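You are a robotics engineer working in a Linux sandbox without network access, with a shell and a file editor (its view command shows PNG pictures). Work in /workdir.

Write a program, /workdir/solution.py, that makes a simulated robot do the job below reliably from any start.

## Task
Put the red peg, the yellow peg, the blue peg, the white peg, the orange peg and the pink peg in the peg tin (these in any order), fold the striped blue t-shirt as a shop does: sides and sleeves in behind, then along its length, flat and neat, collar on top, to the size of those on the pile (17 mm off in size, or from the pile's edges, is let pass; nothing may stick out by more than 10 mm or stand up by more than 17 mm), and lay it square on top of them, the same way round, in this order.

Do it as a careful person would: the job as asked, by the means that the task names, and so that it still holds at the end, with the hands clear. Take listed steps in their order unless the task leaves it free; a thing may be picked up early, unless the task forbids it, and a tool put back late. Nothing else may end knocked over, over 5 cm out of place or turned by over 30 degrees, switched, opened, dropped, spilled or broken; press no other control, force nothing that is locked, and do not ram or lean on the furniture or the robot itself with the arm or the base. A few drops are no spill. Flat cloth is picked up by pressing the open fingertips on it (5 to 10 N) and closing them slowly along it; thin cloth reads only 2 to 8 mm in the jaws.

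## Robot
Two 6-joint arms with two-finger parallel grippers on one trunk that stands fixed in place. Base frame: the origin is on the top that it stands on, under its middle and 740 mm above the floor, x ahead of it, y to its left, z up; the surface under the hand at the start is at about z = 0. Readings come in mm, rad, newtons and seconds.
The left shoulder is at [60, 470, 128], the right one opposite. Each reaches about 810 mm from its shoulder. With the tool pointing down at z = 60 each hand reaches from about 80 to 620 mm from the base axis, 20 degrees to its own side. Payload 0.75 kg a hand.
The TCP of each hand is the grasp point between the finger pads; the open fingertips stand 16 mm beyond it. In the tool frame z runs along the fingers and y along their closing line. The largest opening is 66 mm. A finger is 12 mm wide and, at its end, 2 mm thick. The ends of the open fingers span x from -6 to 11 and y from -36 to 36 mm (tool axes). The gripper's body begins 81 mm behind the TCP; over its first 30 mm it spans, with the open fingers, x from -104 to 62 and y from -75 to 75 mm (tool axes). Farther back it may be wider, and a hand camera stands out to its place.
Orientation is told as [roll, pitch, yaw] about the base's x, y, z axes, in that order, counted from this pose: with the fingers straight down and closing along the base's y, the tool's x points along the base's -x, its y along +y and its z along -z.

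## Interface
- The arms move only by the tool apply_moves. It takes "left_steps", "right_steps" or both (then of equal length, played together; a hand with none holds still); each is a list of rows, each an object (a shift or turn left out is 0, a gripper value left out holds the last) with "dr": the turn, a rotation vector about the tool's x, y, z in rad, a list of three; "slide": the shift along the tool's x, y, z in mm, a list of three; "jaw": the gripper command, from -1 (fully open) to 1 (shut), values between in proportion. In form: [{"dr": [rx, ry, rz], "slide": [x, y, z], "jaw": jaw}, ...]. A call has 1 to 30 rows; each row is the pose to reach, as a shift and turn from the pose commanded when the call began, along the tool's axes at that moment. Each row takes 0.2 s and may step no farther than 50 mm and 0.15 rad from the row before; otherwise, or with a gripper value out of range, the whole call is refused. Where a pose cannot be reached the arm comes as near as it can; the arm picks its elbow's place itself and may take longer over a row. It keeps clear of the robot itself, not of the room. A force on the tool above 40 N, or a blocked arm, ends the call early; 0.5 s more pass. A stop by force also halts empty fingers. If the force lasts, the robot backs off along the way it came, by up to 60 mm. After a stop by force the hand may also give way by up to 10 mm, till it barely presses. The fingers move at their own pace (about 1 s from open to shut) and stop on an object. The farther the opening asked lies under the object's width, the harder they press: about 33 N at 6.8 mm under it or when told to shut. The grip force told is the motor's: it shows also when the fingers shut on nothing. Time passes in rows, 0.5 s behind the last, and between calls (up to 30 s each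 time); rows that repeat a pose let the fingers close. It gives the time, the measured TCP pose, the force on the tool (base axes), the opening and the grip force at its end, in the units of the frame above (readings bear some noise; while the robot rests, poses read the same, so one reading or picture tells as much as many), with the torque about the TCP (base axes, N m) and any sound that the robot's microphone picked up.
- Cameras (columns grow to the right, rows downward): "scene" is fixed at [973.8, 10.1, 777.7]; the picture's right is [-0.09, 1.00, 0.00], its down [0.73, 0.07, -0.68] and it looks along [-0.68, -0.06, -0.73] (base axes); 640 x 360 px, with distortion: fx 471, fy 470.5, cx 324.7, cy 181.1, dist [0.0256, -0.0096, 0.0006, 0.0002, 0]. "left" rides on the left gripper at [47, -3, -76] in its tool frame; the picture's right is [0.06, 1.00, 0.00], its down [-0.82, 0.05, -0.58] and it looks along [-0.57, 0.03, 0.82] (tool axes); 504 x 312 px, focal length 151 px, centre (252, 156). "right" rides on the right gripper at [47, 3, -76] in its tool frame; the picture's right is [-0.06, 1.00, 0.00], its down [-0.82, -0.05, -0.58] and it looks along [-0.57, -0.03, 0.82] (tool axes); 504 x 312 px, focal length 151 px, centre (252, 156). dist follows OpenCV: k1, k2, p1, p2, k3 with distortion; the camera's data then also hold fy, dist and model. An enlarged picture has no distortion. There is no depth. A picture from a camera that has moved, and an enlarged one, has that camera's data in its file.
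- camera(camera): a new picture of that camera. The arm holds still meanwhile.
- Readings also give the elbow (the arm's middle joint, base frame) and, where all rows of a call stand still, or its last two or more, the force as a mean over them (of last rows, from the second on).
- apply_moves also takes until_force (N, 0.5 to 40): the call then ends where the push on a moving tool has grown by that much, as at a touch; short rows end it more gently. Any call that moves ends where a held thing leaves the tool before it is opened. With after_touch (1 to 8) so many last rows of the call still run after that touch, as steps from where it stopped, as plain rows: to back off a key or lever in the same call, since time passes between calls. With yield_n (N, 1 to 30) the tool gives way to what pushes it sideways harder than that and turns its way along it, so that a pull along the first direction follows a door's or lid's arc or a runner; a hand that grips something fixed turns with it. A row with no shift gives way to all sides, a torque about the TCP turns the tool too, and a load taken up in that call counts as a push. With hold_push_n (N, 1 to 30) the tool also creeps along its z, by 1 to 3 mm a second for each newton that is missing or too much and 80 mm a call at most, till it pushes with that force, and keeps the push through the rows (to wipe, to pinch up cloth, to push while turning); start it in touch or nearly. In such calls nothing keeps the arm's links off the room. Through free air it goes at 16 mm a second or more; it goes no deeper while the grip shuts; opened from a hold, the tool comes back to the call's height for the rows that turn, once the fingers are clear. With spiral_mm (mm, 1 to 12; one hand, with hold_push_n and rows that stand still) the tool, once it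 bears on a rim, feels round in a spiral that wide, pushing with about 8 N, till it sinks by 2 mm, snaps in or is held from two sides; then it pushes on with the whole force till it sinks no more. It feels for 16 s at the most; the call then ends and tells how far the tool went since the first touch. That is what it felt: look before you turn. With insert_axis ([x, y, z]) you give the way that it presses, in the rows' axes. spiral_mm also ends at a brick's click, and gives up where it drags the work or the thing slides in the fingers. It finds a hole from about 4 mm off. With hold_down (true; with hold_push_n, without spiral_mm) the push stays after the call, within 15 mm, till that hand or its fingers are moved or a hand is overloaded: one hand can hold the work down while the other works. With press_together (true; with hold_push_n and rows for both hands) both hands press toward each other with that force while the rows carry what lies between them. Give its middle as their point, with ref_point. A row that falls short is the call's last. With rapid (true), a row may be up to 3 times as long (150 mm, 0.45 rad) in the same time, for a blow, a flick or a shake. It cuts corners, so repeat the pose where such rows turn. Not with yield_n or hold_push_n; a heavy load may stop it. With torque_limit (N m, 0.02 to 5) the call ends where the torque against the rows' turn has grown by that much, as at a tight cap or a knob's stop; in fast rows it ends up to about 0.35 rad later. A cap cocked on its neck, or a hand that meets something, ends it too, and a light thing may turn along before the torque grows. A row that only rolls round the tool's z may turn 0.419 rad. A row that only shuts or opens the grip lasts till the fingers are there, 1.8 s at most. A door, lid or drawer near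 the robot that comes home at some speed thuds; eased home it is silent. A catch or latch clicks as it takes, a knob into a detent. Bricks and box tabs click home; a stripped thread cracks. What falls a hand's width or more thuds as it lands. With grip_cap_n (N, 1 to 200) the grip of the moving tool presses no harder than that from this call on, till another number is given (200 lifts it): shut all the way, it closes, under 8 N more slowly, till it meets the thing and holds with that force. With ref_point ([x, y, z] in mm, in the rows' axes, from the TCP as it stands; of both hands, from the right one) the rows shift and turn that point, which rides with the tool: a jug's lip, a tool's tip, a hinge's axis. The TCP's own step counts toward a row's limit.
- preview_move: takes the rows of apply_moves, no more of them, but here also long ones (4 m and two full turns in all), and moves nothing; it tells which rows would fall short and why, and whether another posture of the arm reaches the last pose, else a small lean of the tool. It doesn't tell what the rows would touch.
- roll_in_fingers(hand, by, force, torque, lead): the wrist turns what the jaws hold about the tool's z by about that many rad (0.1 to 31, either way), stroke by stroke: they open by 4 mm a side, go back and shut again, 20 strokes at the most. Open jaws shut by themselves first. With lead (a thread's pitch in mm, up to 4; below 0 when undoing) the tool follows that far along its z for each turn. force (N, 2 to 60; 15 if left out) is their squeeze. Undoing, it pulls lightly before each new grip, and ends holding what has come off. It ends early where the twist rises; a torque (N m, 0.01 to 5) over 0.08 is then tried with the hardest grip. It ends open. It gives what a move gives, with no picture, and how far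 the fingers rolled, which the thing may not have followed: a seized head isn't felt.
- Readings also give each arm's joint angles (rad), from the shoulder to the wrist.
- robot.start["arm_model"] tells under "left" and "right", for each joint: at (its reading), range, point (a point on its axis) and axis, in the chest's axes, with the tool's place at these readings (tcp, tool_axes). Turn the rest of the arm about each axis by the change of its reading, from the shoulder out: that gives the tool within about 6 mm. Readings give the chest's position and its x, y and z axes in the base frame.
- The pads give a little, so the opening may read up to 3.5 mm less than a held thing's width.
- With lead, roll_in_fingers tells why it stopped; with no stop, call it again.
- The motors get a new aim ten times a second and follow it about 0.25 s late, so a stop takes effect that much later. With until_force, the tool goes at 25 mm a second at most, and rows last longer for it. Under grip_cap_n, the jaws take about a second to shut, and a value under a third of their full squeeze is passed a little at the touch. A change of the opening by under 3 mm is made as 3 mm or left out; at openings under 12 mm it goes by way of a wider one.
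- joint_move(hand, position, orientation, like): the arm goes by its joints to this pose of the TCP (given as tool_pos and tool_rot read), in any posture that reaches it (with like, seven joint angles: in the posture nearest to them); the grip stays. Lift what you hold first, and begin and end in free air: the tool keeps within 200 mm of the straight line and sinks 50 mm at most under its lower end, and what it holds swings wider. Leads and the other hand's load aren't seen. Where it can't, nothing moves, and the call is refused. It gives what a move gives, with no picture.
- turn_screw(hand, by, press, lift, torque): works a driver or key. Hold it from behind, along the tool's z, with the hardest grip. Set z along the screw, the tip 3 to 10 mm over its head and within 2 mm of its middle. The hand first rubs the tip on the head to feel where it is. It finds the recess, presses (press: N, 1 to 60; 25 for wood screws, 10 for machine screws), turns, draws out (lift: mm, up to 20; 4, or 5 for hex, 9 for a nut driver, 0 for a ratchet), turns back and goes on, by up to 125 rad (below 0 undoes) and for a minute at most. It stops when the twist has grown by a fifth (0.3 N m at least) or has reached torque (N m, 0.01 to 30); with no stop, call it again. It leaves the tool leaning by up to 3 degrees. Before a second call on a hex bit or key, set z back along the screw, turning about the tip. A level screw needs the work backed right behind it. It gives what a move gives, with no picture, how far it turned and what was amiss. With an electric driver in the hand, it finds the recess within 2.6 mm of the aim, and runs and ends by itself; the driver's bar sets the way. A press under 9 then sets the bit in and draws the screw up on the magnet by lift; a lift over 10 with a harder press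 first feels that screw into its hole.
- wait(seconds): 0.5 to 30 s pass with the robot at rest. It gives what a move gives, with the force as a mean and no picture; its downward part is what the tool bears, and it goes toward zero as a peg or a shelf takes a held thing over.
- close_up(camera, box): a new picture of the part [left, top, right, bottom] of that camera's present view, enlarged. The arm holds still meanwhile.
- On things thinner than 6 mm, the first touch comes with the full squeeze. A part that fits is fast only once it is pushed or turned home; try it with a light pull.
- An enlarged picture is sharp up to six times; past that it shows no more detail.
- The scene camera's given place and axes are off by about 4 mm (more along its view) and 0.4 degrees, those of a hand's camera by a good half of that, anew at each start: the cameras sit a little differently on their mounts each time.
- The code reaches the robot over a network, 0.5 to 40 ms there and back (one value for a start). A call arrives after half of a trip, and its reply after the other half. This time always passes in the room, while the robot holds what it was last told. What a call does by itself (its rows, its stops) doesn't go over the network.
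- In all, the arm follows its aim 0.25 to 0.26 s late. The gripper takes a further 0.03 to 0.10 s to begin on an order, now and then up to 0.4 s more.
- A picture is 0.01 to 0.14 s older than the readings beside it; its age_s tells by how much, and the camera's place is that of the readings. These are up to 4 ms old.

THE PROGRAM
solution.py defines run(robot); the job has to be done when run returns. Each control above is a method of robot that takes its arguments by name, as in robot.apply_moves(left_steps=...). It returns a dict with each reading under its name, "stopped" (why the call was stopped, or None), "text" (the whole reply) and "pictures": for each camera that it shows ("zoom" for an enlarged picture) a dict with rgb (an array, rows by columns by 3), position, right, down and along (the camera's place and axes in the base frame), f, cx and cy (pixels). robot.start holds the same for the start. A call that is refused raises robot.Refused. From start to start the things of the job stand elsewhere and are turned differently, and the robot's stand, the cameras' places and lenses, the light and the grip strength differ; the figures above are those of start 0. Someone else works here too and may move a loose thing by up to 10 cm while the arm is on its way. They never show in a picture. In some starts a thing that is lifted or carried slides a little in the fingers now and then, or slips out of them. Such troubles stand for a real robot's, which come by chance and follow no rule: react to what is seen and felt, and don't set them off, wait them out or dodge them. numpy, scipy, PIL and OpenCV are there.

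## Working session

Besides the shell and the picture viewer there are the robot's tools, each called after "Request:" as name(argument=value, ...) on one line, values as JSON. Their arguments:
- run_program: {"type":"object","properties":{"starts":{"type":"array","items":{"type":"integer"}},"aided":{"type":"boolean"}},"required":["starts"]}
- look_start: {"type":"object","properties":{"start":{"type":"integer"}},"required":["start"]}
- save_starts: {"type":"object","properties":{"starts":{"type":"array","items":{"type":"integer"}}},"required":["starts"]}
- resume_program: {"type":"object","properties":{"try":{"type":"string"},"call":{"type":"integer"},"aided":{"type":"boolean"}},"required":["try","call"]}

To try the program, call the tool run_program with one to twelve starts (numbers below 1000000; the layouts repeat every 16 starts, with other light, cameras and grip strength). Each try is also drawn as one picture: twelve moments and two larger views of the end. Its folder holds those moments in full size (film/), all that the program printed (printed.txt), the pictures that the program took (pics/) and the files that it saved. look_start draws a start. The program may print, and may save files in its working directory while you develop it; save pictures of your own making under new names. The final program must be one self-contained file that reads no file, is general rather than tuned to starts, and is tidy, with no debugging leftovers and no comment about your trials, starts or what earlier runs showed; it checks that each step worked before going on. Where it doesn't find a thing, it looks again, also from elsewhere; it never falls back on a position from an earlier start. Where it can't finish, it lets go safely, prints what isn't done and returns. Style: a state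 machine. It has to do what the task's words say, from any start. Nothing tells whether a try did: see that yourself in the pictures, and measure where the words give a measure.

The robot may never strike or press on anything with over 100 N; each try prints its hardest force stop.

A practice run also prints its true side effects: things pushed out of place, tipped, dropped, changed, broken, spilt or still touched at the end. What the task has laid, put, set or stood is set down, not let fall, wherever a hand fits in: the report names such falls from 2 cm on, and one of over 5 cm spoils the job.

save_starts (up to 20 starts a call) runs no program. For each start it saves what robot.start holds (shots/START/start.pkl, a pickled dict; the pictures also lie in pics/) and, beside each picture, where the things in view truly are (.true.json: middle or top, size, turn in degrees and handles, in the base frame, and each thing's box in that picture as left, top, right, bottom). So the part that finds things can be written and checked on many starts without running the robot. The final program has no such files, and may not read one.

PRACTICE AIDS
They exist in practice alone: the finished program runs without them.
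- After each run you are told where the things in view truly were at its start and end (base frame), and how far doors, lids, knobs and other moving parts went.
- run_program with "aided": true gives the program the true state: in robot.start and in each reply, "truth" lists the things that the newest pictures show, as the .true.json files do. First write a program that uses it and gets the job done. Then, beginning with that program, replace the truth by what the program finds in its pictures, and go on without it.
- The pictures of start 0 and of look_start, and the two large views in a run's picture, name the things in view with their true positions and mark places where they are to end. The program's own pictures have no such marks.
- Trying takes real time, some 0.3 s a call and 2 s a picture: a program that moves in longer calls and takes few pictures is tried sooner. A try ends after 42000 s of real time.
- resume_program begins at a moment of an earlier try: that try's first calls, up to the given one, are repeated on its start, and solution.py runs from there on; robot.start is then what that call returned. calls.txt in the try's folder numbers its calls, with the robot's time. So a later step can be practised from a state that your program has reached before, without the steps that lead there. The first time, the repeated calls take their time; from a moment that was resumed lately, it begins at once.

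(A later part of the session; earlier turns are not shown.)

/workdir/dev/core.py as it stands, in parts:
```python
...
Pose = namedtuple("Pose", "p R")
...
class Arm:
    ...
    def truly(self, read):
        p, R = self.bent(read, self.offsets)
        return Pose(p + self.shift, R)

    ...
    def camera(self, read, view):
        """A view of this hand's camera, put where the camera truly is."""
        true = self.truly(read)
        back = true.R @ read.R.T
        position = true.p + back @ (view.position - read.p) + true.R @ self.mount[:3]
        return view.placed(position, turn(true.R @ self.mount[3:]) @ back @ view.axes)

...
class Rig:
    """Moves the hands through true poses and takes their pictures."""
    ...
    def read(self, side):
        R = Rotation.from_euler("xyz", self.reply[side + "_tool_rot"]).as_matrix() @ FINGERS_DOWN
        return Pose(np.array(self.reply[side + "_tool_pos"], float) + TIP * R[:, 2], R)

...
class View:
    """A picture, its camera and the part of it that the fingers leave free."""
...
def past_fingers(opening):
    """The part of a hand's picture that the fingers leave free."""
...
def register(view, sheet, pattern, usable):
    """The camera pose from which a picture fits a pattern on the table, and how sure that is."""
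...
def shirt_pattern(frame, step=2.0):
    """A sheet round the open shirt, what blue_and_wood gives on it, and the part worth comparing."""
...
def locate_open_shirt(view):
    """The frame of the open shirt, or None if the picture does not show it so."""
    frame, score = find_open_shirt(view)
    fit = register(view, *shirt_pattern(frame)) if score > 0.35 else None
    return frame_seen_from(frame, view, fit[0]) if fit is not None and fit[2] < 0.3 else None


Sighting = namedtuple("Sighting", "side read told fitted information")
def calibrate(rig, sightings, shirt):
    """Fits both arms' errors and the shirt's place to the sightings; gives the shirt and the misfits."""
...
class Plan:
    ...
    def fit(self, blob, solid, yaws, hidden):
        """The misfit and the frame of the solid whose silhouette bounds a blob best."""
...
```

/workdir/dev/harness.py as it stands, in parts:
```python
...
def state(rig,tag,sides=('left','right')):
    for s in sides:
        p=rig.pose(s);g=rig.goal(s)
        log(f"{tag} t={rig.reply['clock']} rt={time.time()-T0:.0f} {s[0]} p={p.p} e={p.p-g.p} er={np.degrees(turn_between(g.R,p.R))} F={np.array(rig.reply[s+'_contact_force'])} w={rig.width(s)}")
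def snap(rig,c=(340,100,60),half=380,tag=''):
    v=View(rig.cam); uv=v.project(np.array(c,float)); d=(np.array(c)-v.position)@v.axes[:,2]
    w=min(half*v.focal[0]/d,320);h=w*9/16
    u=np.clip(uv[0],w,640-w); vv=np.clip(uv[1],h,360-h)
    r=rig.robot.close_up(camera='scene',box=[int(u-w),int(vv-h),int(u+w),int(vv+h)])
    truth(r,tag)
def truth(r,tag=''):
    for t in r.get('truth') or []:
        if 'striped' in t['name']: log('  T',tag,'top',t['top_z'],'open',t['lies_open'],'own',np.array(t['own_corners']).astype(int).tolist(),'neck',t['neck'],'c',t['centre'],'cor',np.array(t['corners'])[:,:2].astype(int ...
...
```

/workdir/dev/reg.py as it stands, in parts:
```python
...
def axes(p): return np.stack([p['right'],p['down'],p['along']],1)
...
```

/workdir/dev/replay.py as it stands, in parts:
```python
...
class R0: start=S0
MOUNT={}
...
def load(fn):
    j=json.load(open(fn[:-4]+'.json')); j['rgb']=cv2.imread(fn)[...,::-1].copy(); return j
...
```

View /workdir/dev/m2.png

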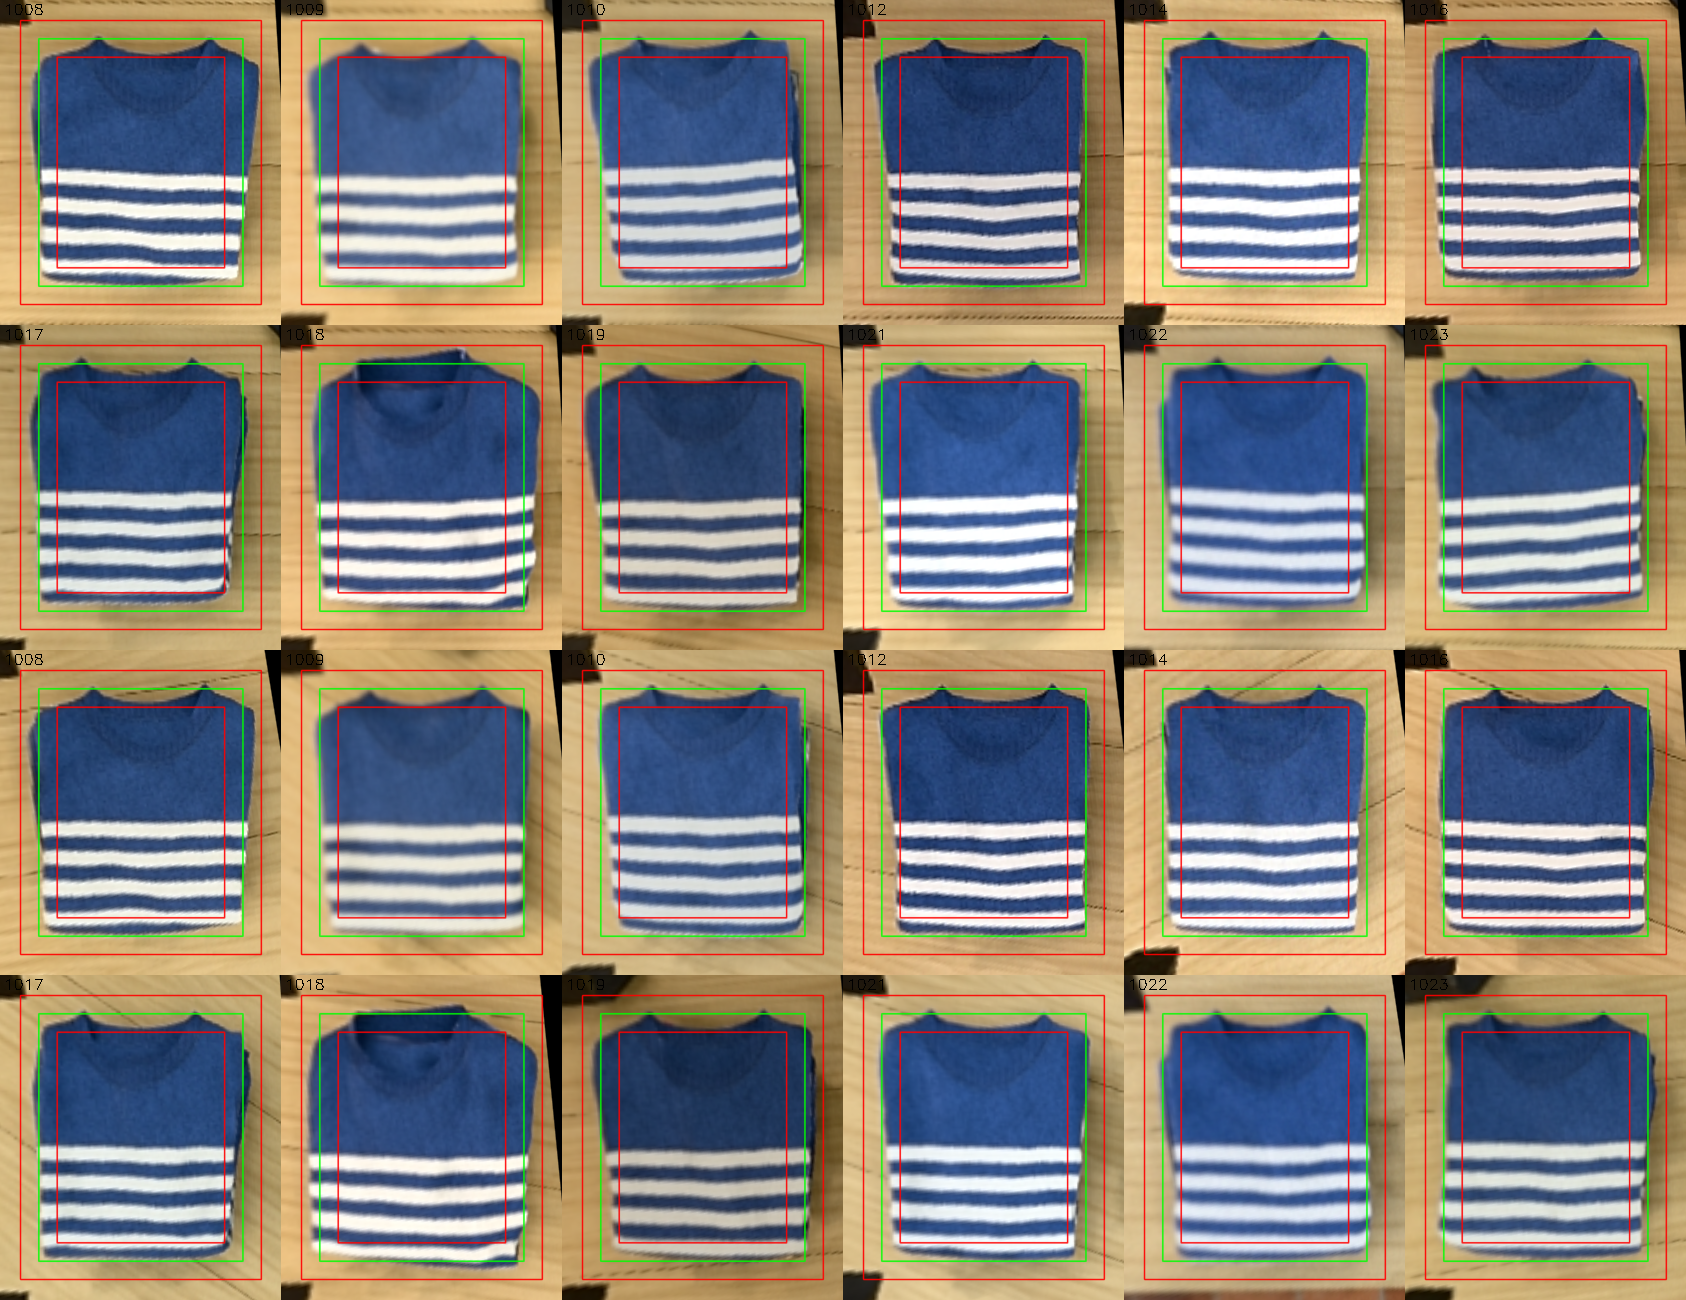

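View /workdir/dev/m0.png

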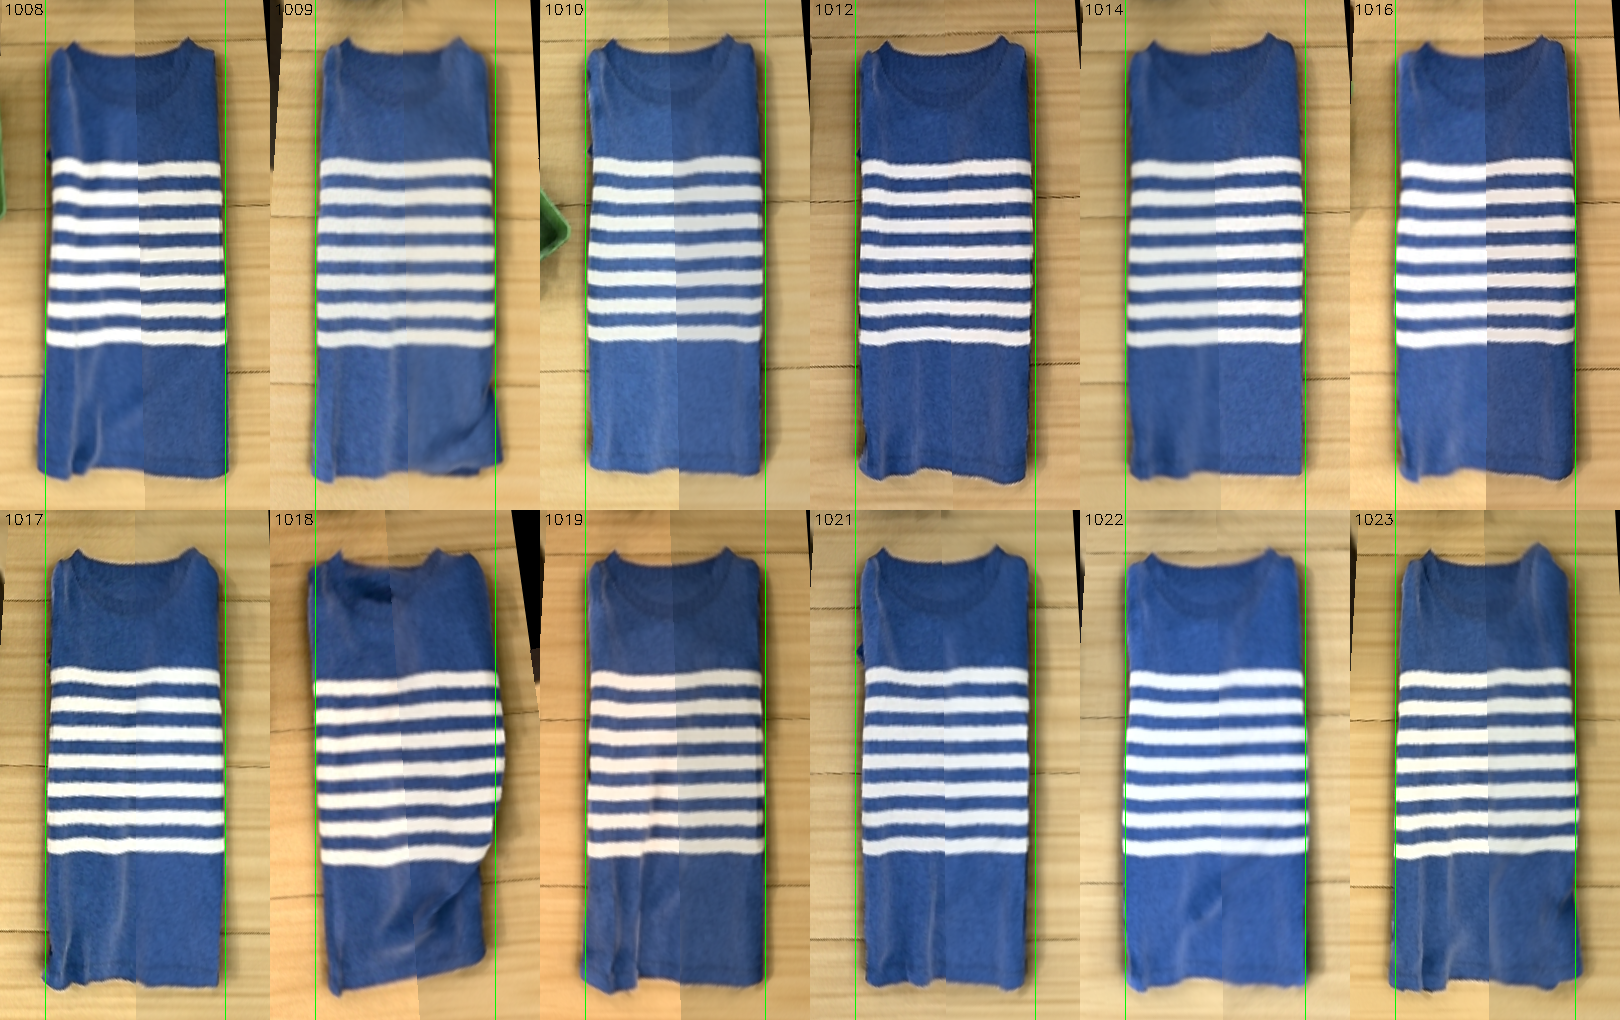

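```bash
cd /workdir/runs/027_start1018; python3 -c "
import cv2,numpy as np
a=[cv2.imread(f) for f in ('film/08_181s.png','film/09_214s.png')]; print(a[0].shape)
b=[cv2.resize(cv2.imread('pics/'+f+'.png'),(640,396)) for f in ('147_left','163_left')]
a=[cv2.resize(x,(640,360)) for x in a]
cv2.imwrite('/workdir/dev/m.png',cv2.resize(np.vstack([np.hstack(a),np.hstack(b)]),None,fx=1.3,fy=1.3))"; sed -n '124,137p' calls.txt | tr '\n' ';'; grep -A14 "^fold_sides" /workdir/runs/026_start10/log.txt | cut -c1-220; for r in /workdir/runs/02[3-6]_*; do echo $(basename $r) $(grep -A14 "^fold_sides" $r/log.txt | grep -E "shut|laid" | sed 's/.* w=//' | head -4) $(grep measure_strip $r/log.txt | head -1); done
```

```text
(400, 640, 3)
124 163.5 s joint_move;125 165.3 s joint_move;126 166.2 s apply_moves;127 167.6 s apply_moves;128 169.1 s apply_moves;129 170.8 s apply_moves;130 172.4 s apply_moves;131 175.7 s apply_moves;132 180.8 s apply_moves;133 183.9 s apply_moves;134 185.2 s apply_moves;135 186.3 s apply_moves;136 190.1 s apply_moves;137 190.1 s camera;fold_sides 159.2 rt=524
   view 30 left None
    locate_open_shirt (569,202,-0)
    shut t=174.6 rt=654 l p=[545.5 112.4   4.5] e=[-1.4 -3.3  1.5] er=[-0.1 -0.  -0.3] F=[-8.6  6.3 10.2] w=3.2
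    shut t=174.6 rt=654 r p=[167.1 117.6   2.5] e=[ 1.2 -0.7 -0.5] er=[ 0.3 -0.3 -0. ] F=[ 0.1  5.  12.5] w=3.2
    laid t=187.7 rt=1118 l p=[523.7 -32.5  14.9] e=[-0.1  0.7  2.9] er=[ 0.2 -0.1 -0.6] F=[-10.   16.2   3.6] w=2.9
    laid t=187.7 rt=1118 r p=[144.6 -27.    9.6] e=[ 5.8 -2.6 -2.4] er=[-0.4 -0.1 -0.4] F=[ 2.  12.3 -2.4] w=3.2
check_strip 190.0 rt=1189
   view 31 left None
   view 32 right None
    measure_strip (555,43,0) 421.0 175.0
fetch_pile 193.9 rt=1201
   view 33 left None
    find_pile (410,574,9)
    plan_strokes [(-90, 342, -10), (180, 153, 1)]
023_start13
024_start0 4.6 3.2 4.0 2.9 measure_strip (557,36,-1) 413.5 176.0
024_start10 4.0 3.2 3.6 2.9 measure_strip (553,40,-0) 419.0 176.0
024_start11 5.0 3.8 4.5 3.5 measure_strip (550,46,-0) 421.0 173.0
024_start13 4.6 4.0 4.0 4.0 measure_strip (546,47,-0) 421.0 167.0
024_start15 4.2 4.7 3.9 4.1 measure_strip (549,39,-1) 423.5 170.0
024_start3 3.4 4.3 3.2 3.6 measure_strip (551,36,-1) 417.0 175.0
024_start5 7.7 3.8 2.9 3.6 measure_strip (546,43,-0) 417.0 171.0
024_start6 7.4 3.3 3.0 3.3 measure_strip (549,40,-1) 422.0 174.0
024_start7 3.0 7.5 2.8 3.2 measure_strip (543,45,-0) 420.0 175.0
024_start9 7.5 4.0 3.2 3.8 measure_strip (551,40,-1) 422.0 171.0
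025_start0 3.4 3.2 3.2 2.9 measure_strip (559,40,-0) 415.0 178.0
025_start1 5.1 4.2 4.5 3.8 measure_strip (550,47,0) 425.0 170.0
025_start10 4.0 3.2 3.6 3.2 measure_strip (552,40,-1) 420.0 181.0
025_start11 3.4 4.2 3.2 3.8 measure_strip (551,40,-1) 415.0 177.0
025_start13 4.6 3.6 4.0 3.3 measure_strip (547,48,-0) 422.0 169.0
025_start15 3.5 3.6 3.4 3.4 measure_strip (551,43,-1) 419.5 174.0
025_start2 3.4 4.6 3.2 4.0 measure_strip (556,47,1) 420.0 166.0
025_start3 5.0 4.3 4.5 3.8 measure_strip (553,51,1) 419.0 171.0
025_start4 3.8 3.6 3.6 3.6 measure_strip (558,38,-0) 416.0 178.0
025_start5 4.6 3.8 4.3 3.8 measure_strip (548,39,-1) 421.0 165.0
025_start7 3.2 4.0 3.0 3.8 measure_strip (545,41,-1) 422.0 173.0
025_start9 4.2 4.0 4.0 3.8 measure_strip (549,43,-0) 419.0 171.0
026_start10 3.2 3.2 2.9 3.2 measure_strip (555,43,0) 421.0 175.0
026_start11 4.5 3.8 4.2 3.7 measure_strip (549,44,0) 415.5 171.0
026_start12 3.0 3.2 3.0 3.2 measure_strip (549,40,-1) 420.5 177.0
026_start13 4.0 4.0 3.3 4.0 measure_strip (546,39,-2) 421.0 163.0
026_start14 3.4 3.6 3.2 3.2 measure_strip (553,36,-1) 415.0 180.0
026_start2 5.8 5.0 3.2 4.0 measure_strip (556,42,-0) 417.5 172.0
026_start3 5.6 4.8 3.2 3.9 measure_strip (554,40,-1) 416.0 171.0
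026_start4 4.3 4.1 3.6 3.6 measure_strip (556,41,-0) 415.0 176.0
026_start5 3.1 4.3 2.9 4.1 measure_strip (546,43,-0) 418.5 170.0
026_start7 7.5 3.2 3.0 3.2 measure_strip (545,41,-1) 421.0 171.0
026_start8 4.4 8.2 4.0 3.2 measure_strip (549,38,-1) 421.0 177.0
026_start9 3.8 4.5 3.5 4.0 measure_strip (550,56,2) 419.0 169.0
```

View /workdir/dev/m.png

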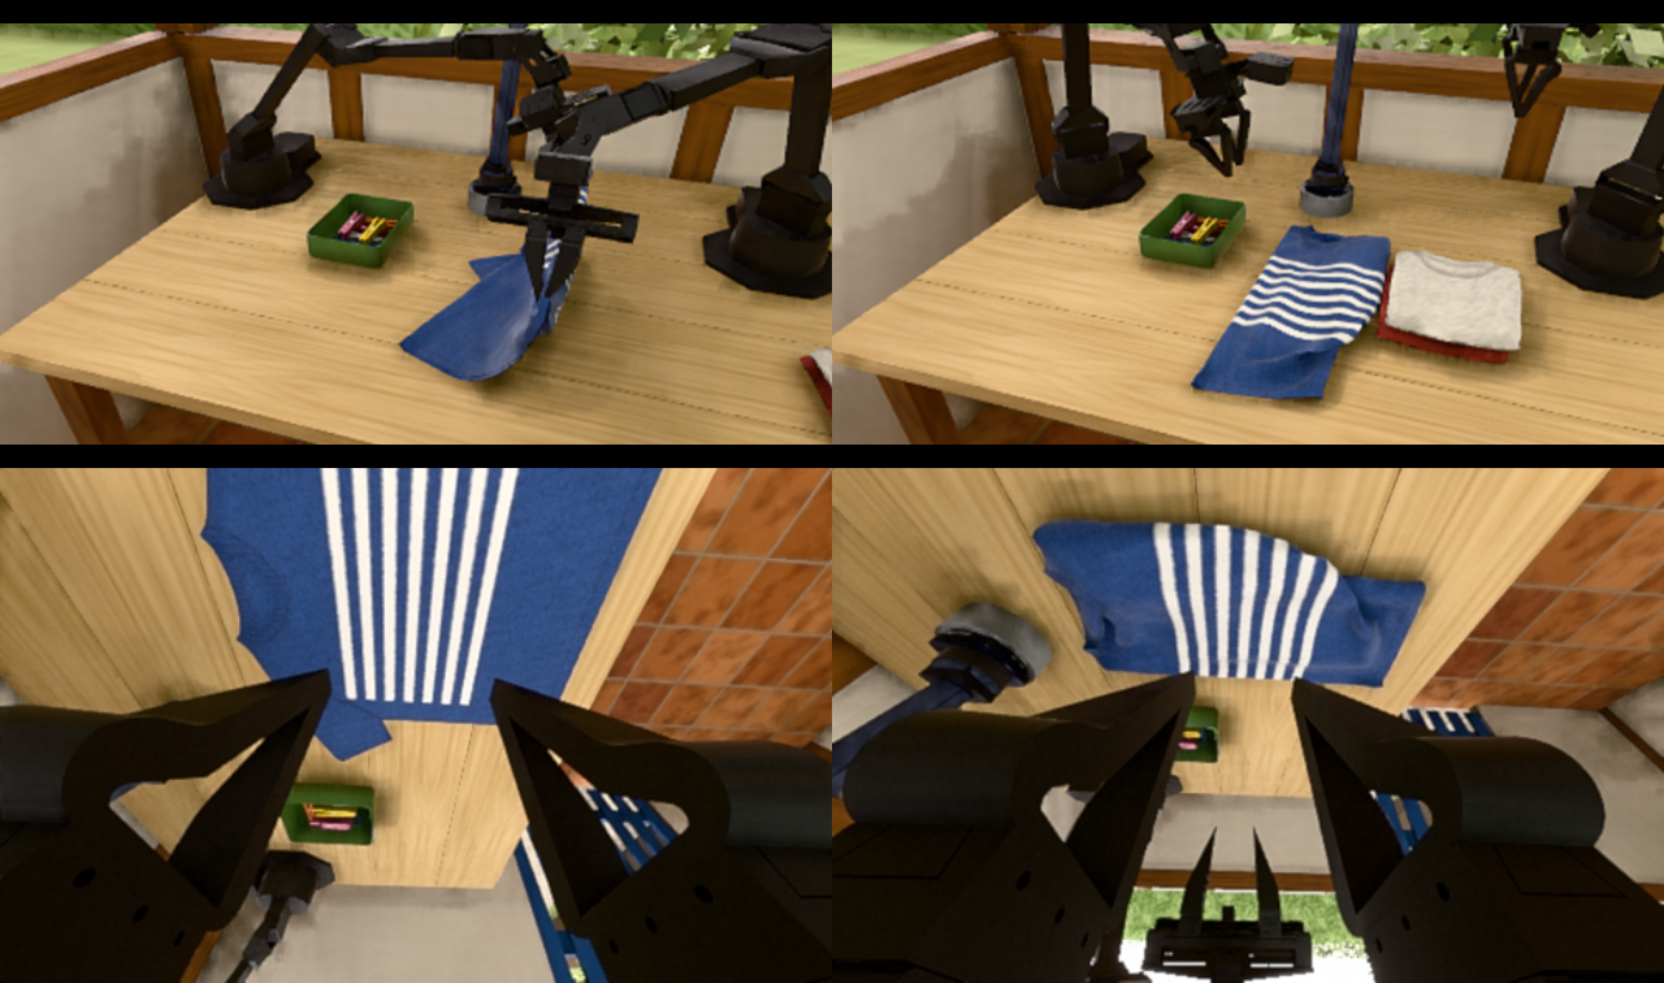

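```bash
cd /workdir/dev; cat > /workdir/solution.py <<'E'
import sys; sys.path.insert(0,'/workdir/dev')
from harness import *
@guarded
def run(robot):
    rig=Rig(robot); state(rig,'at')
    r=robot.camera(camera='scene'); rig.cam=r['pictures']['scene']; truth(r,'now')
    snap(rig,(350,0,170),420,'zoom'); robot.camera(camera='left'); robot.camera(camera='right')
    print(open('log.txt').read())
E
```

```text
(no output)
```

Request:
resume_program(try="027_start1018", call=131, aided=true)

```text
start 1018: the program ran to its end; ended at 176 s after 4 calls; force stops 0; side effects: wl tee is still touched; picture: runs/028_start1018/film.png
truly, at the start (base frame, mm): peg middle [565.0, -211.0, 8.0], turned 87.0 degrees; tin top [200.0, -184.0, 4.0], turned 89.0 degrees; peg middle [546.0, -28.0, 8.0], turned 98.0 degrees; peg middle [505.0, -253.0, 8.0], turned 81.0 degrees; peg middle [525.0, -141.0, 8.0], turned 88.0 degrees; peg middle [338.0, -148.0, 8.0], turned -105.0 degrees; peg middle [446.0, -47.0, 8.0], turned 68.0 degrees; striped blue t-shirt middle [334.0, 200.0, 2.0], its own corners (two of the hem, then the upper outer ends) [[565.0, 33.0, 2.0], [566.0, 366.0, 2.0], [219.0, 452.0, 3.0], [219.0, -52.0, 3.0]], the middle of its top edge [131.0, 200.0, 2.0], 100% lying open; peg tin middle [200.0, -184.0, 25.0], turned 89.0 degrees
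truly, at the end (base frame, mm): peg middle [186.0, -185.0, 12.0], turned 91.0 degrees; tin top [200.0, -184.0, 4.0], turned 89.0 degrees; peg middle [212.0, -163.0, 29.0], turned -1.0 degrees; peg middle [243.0, -182.0, 12.0], turned 90.0 degrees; peg middle [216.0, -181.0, 12.0], turned 88.0 degrees; peg middle [156.0, -182.0, 12.0], turned -89.0 degrees; peg middle [200.0, -206.0, 29.0], turned 0.0 degrees; striped blue t-shirt middle [300.0, -77.0, 237.0], its own corners (two of the hem, then the upper outer ends) [[529.0, -90.0, 311.0], [482.0, -104.0, 138.0], [203.0, -37.0, 41.0], [200.0, -113.0, 215.0]], the middle of its top edge [115.0, -68.0, 290.0], 22% lying open; peg tin middle [200.0, -184.0, 25.0], turned 89.0 degrees
at t=175.7 rt=720 l p=[514.2 -88.6 367.3] e=[0. 0. 0.] er=[0. 0. 0.] F=[  4.2 -10.5   0.9] w=2.8
at t=175.7 rt=720 r p=[143.5 -69.6 359.2] e=[0. 0. 0.] er=[0. 0. 0.] F=[-0.1 -0.9 -4. ] w=3.6
  T now top 379.0 open 0.22 own [[529, -91, 311], [482, -106, 138], [203, -38, 41], [200, -113, 216]] neck [115.0, -69.0, 290.0] c [300.0, -78.0, 237.0] cor [[537, -82], [100, -61], [105, -67], [530, -95]] 
  T zoom top 379.0 open 0.22 own [[529, -91, 311], [482, -105, 138], [203, -38, 41], [200, -113, 215]] neck [115.0, -69.0, 290.0] c [300.0, -78.0, 237.0] cor [[537, -82], [100, -59], [105, -66], [530, -95]]
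```

```bash
cd /workdir/runs/028_start1018; ls pics; python3 -c "
import cv2,numpy as np,glob
f=sorted(glob.glob('pics/*.png'))[-4:]
a=[cv2.resize(cv2.imread(x),(800,470)) for x in f]
cv2.imwrite('/workdir/dev/m.png',np.vstack([np.hstack(a[:2]),np.hstack(a[2:])]))"; grep -l -E "T (up|hang)" /workdir/runs/0[01]*/log.txt | tail -5;  grep -h -E "T (up|hang)" /workdir/runs/0[01]*/log.txt | cut -c1-170 | tail -24
```

```text
159_scene.json
159_scene.png
160_zoom.json
160_zoom.png
161_left.json
161_left.png
162_right.json
162_right.png
```

View /workdir/dev/m.png

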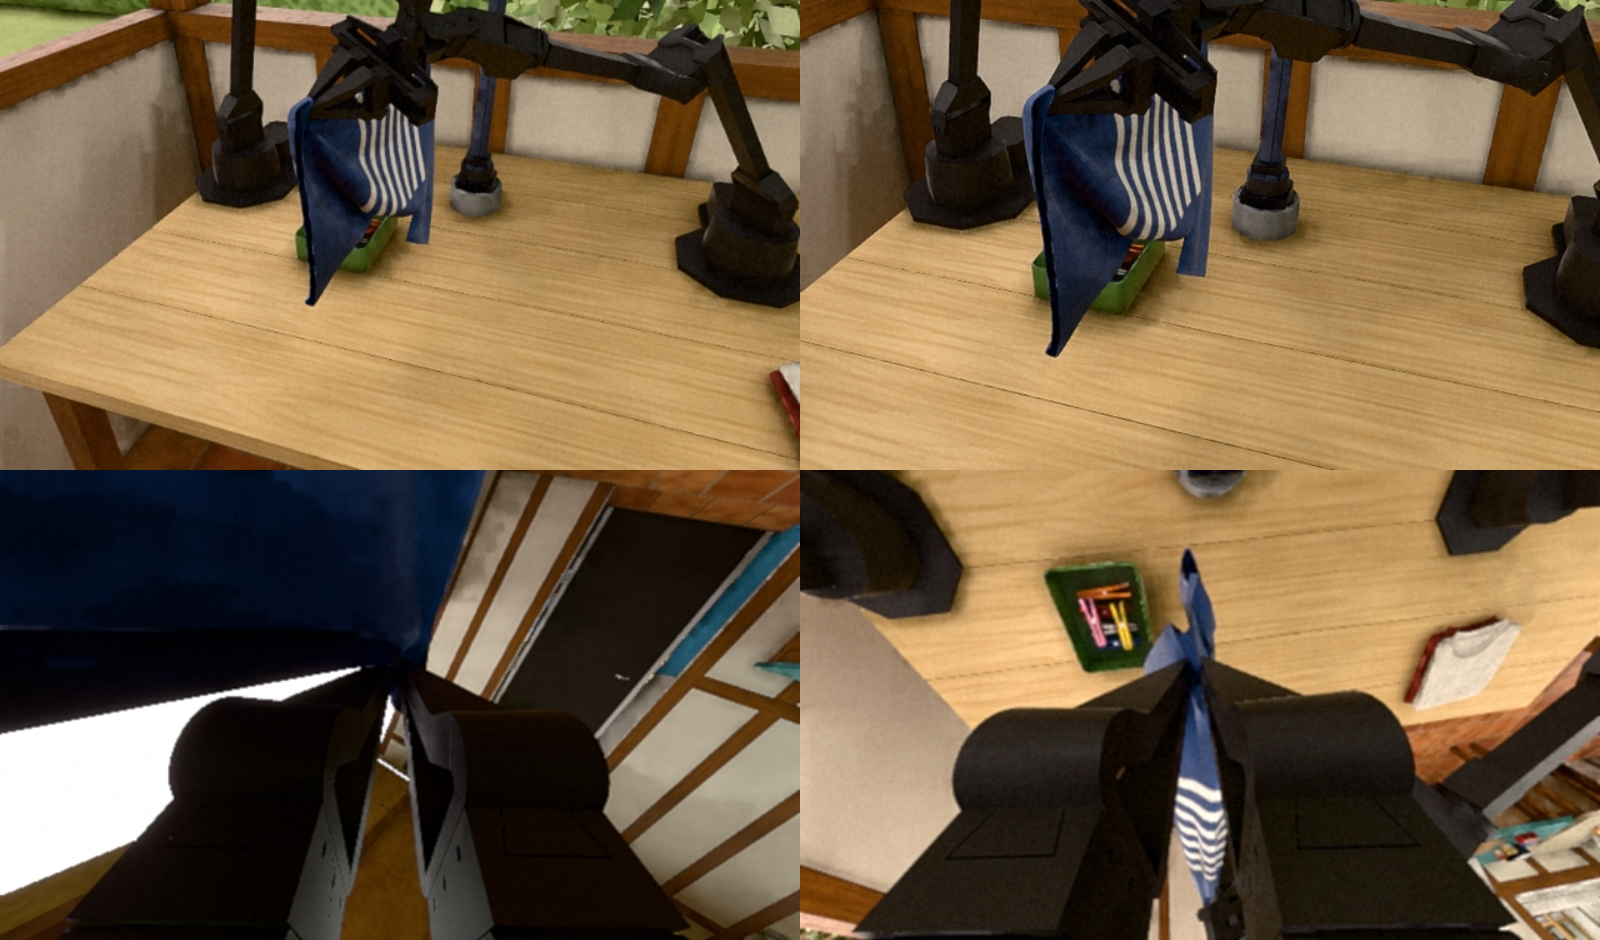

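```bash
cd /workdir/runs; for b in $(ls | cut -c1-3 | sort -u); do echo $b $(cat ${b}_*/log.txt 2>/dev/null | grep -E "^ *(T|R) " | awk '{print $2}' | sort | uniq -c | awk '{printf "%s:%s ",$2,$1}' | cut -c1-200); done; cat /workdir/dev/hang.py | head -20
```

```text
002
003
004
005
006
007 top:1
008 top:25
009 top:28
010 top:53
011 back:3 near:6 packet:6 top:27
012
013
014 back0:2 back1:2 near:4 packet:4 top:10
015 near:8 packet:4 top:12
016 packet:8 top:8
017
018 end:8 packet:7 patted:7
019 end:12 hang:12 mid:12 packet:24 strip:12 touch:12
020 =:2 end:17 hang:11 packet:14 strip:21
021 end:12 packet:24
022
023
024 end:10 p0:20 p1:20 p2:20 p3:20 squaring:10
025 end:12 hang:12 p0:12 p3:24 s0:12 s1:12
026 end:12 hang:12 l0:12 l1:12 l2:12 l3:12 p0:12 p3:24
027
028 now:1 zoom:1
"""hang.py index width run... : the index-th scene zoom of each run"""
import sys,glob,cv2,numpy as np,json
idx=[int(i) for i in sys.argv[1].split(',')]; W=int(sys.argv[2]); ims=[]
for i in idx:
  for pat in sys.argv[3:]:
    for r in sorted(glob.glob('/workdir/runs/'+pat)):
        fs=[f for f in sorted(glob.glob(r+'/pics/*zoom.png')) if json.load(open(f[:-4]+'.json'))['position'][2]>600]
        if not -len(fs)<=i<len(fs): continue
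        im=cv2.imread(fs[i]); h,w=im.shape[:2]; im=cv2.resize(im[:,w//2-h*5//8:w//2+h*5//8],(W,W*4//5),interpolation=cv2.INTER_AREA); cv2.putText(im,r.split('start')[1],(3,14),0,.5,(0,0,255)); ims.append(im)
c=min(len(ims),1700//W)
while len(ims)%c: ims.append(np.zeros_like(ims[0]))
cv2.imwrite('/workdir/dev/m1.png',np.vstack([np.hstack(ims[i:i+c]) for i in range(0,len(ims),c)]))
```

```bash
cd /workdir/runs; grep -H -E "^ *T top" 011_*/log.txt 015_*/log.txt 014_*/log.txt | awk '$4>300' | cut -c1-210 | head -20; grep -H -E "^ *T top" 008_*/log.txt 009_*/log.txt 010_*/log.txt | awk '$4>300' | cut -c1-200 | head -20;  python3 - <<'E'
import glob,cv2,numpy as np,re
ims=[]
for r in sorted(glob.glob('/workdir/runs/02[4-7]_*')):
    L=[l.split() for l in open(r+'/calls.txt')]
    cams=[i for i in range(len(L)-1) if L[i][3]=='camera' and L[i+1][3]=='camera' and L[i-1][3]=='apply_moves' and float(L[i][1])>150]
    if not cams: continue
    i=cams[0]; t_up=float(L[i-6][1]); t_over=float(L[i-5][1])
    for f in sorted(glob.glob(r+'/film/*s.png')):
        t=float(re.search(r'_(\d+)s',f).group(1))
        if t_up-1<t<t_over+1:
            im=cv2.imread(f)[40:360,170:510].copy(); cv2.putText(im,f"{r.split('/')[-1]} {t-t_up:.1f}/{t_over-t_up:.1f}",(3,14),0,.5,(0,0,255)); ims.append((t-t_up,im))
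ims=[i for _,i in sorted(ims,key=lambda x:x[0])][:15]; print(len(ims))
while len(ims)%5: ims.append(ims[0]*0)
cv2.imwrite('/workdir/dev/m.png',np.vstack([np.hstack(ims[i:i+5]) for i in range(0,len(ims),5)]))
E
```

```text
10
```

View /workdir/dev/m.png

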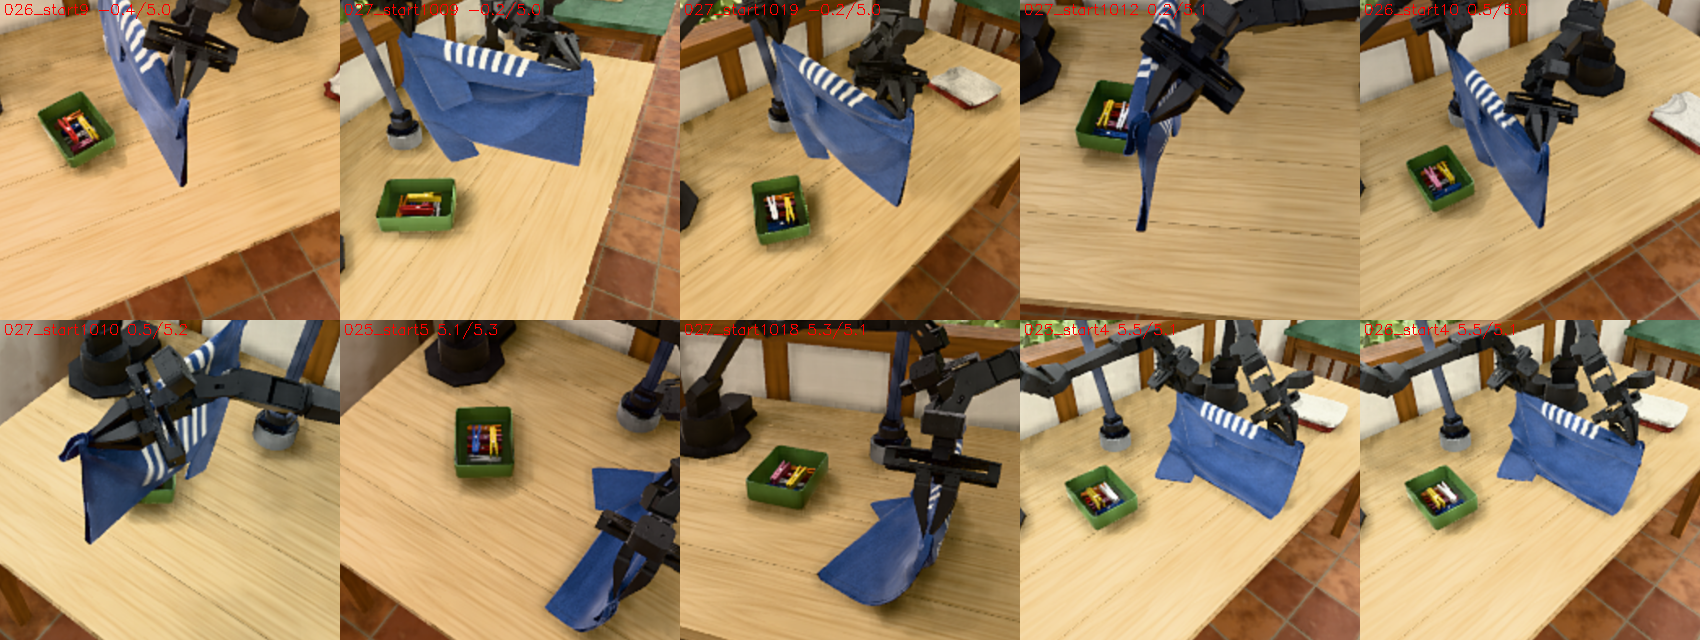

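```bash
cd /workdir/runs; for b in $(ls | cut -c1-3 | sort -u); do f=$(ls -d ${b}_* | head -1); echo "$b $(grep -h -i -E "tension|taut|pull" $f/solution.py | head -2 | cut -c1-170)"; done; cd /workdir/dev; python3 - <<'E'
from replay import *
import replay
run='/workdir/runs/027_start1018'
pics=sorted(glob.glob(run+'/pics/*.png'))[3:]; rig=Rig(R0)
shirt=locate_open_shirt(View(load(pics[0]))); pat=shirt_pattern(shirt); S=[]
def rd(p):
    s=p.split('_')[-1][:-4]; v=View(load(p),past_fingers(66)); R=v.axes@MOUNT[s][1].T; return s,Pose(v.position-R@MOUNT[s][0],R),v
for p in pics[1:13]:
    s,read,v=rd(p); fit=register(v,*pat)
    if fit is not None and fit[2]<.3: S.append(Sighting(s,read,v,fit[0],fit[1]))
shirt,m=calibrate(rig,S,shirt); print(shirt.origin,shirt.yaw,np.round(m,1))
for a in rig.arms.values(): print(np.degrees(a.offsets).round(1),a.shift.round(1))
for p in ('161_left','162_right'):
    s,read,v=rd(f'/workdir/runs/028_start1018/pics/{p}.png'); t=rig.arms[s].truly(read); print(s,read.p.round(1),t.p.round(1),t.R[:,2].round(2),t.R[:,1].round(2))
E
```

```text
002 
003 
004 
005 
006 
007 
008 
009 
010 
011 
012 
013 
014 
015 
016 
017 
018 
019         G=core.MIDDLE_GRIP; reach,top=grip+MIDDLE_TENSION,pile.moved(v=LAY_SHIFT)
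020     core.MIDDLE_TENSION=[2.,7.,12.][k%3]; core.HANG_LEANS=np.array([(65,42),(72,56)][k//3%2],float)
021 
022 
023 
024 
025 
026 
027     attitudes, tension = {"right": attitude(place.yaw), "left": attitude(place.yaw, 44)}, {"right": -2.0, "left": 2.0}
        return [Pose(place.point(SIDE_GRIPS[side] + tension[side], v, z), attitudes[side]) for v, z in points]
028 
[569.4431209 201.2192277   0.       ] 0.023095421619879 [0.4 0.6 0.8 0.6 0.1 0.6 1.9 1.8 0.4 0.2 2.4 1.3]
[ 1.1 -0.6  0.6 -2.3 -0.3 -1. ] [ 0.5  2.3 -0.6]
[-0.7 -0.2  0.   1.9  0.   0.2] [-0.  -2.2 -1.3]
left [515.1 -89.1 367.3] [522.5 -79.7 366.6] [ 0.83 -0.53 -0.17] [ 0.48  0.83 -0.27]
right [143.7 -69.5 359. ] [142.5 -72.5 359. ] [ 0.03  0.13 -0.99] [0.02 0.99 0.13]grep: 002_start1/solution.py: No such file or directory
grep: 003_start12/solution.py: No such file or directory
```

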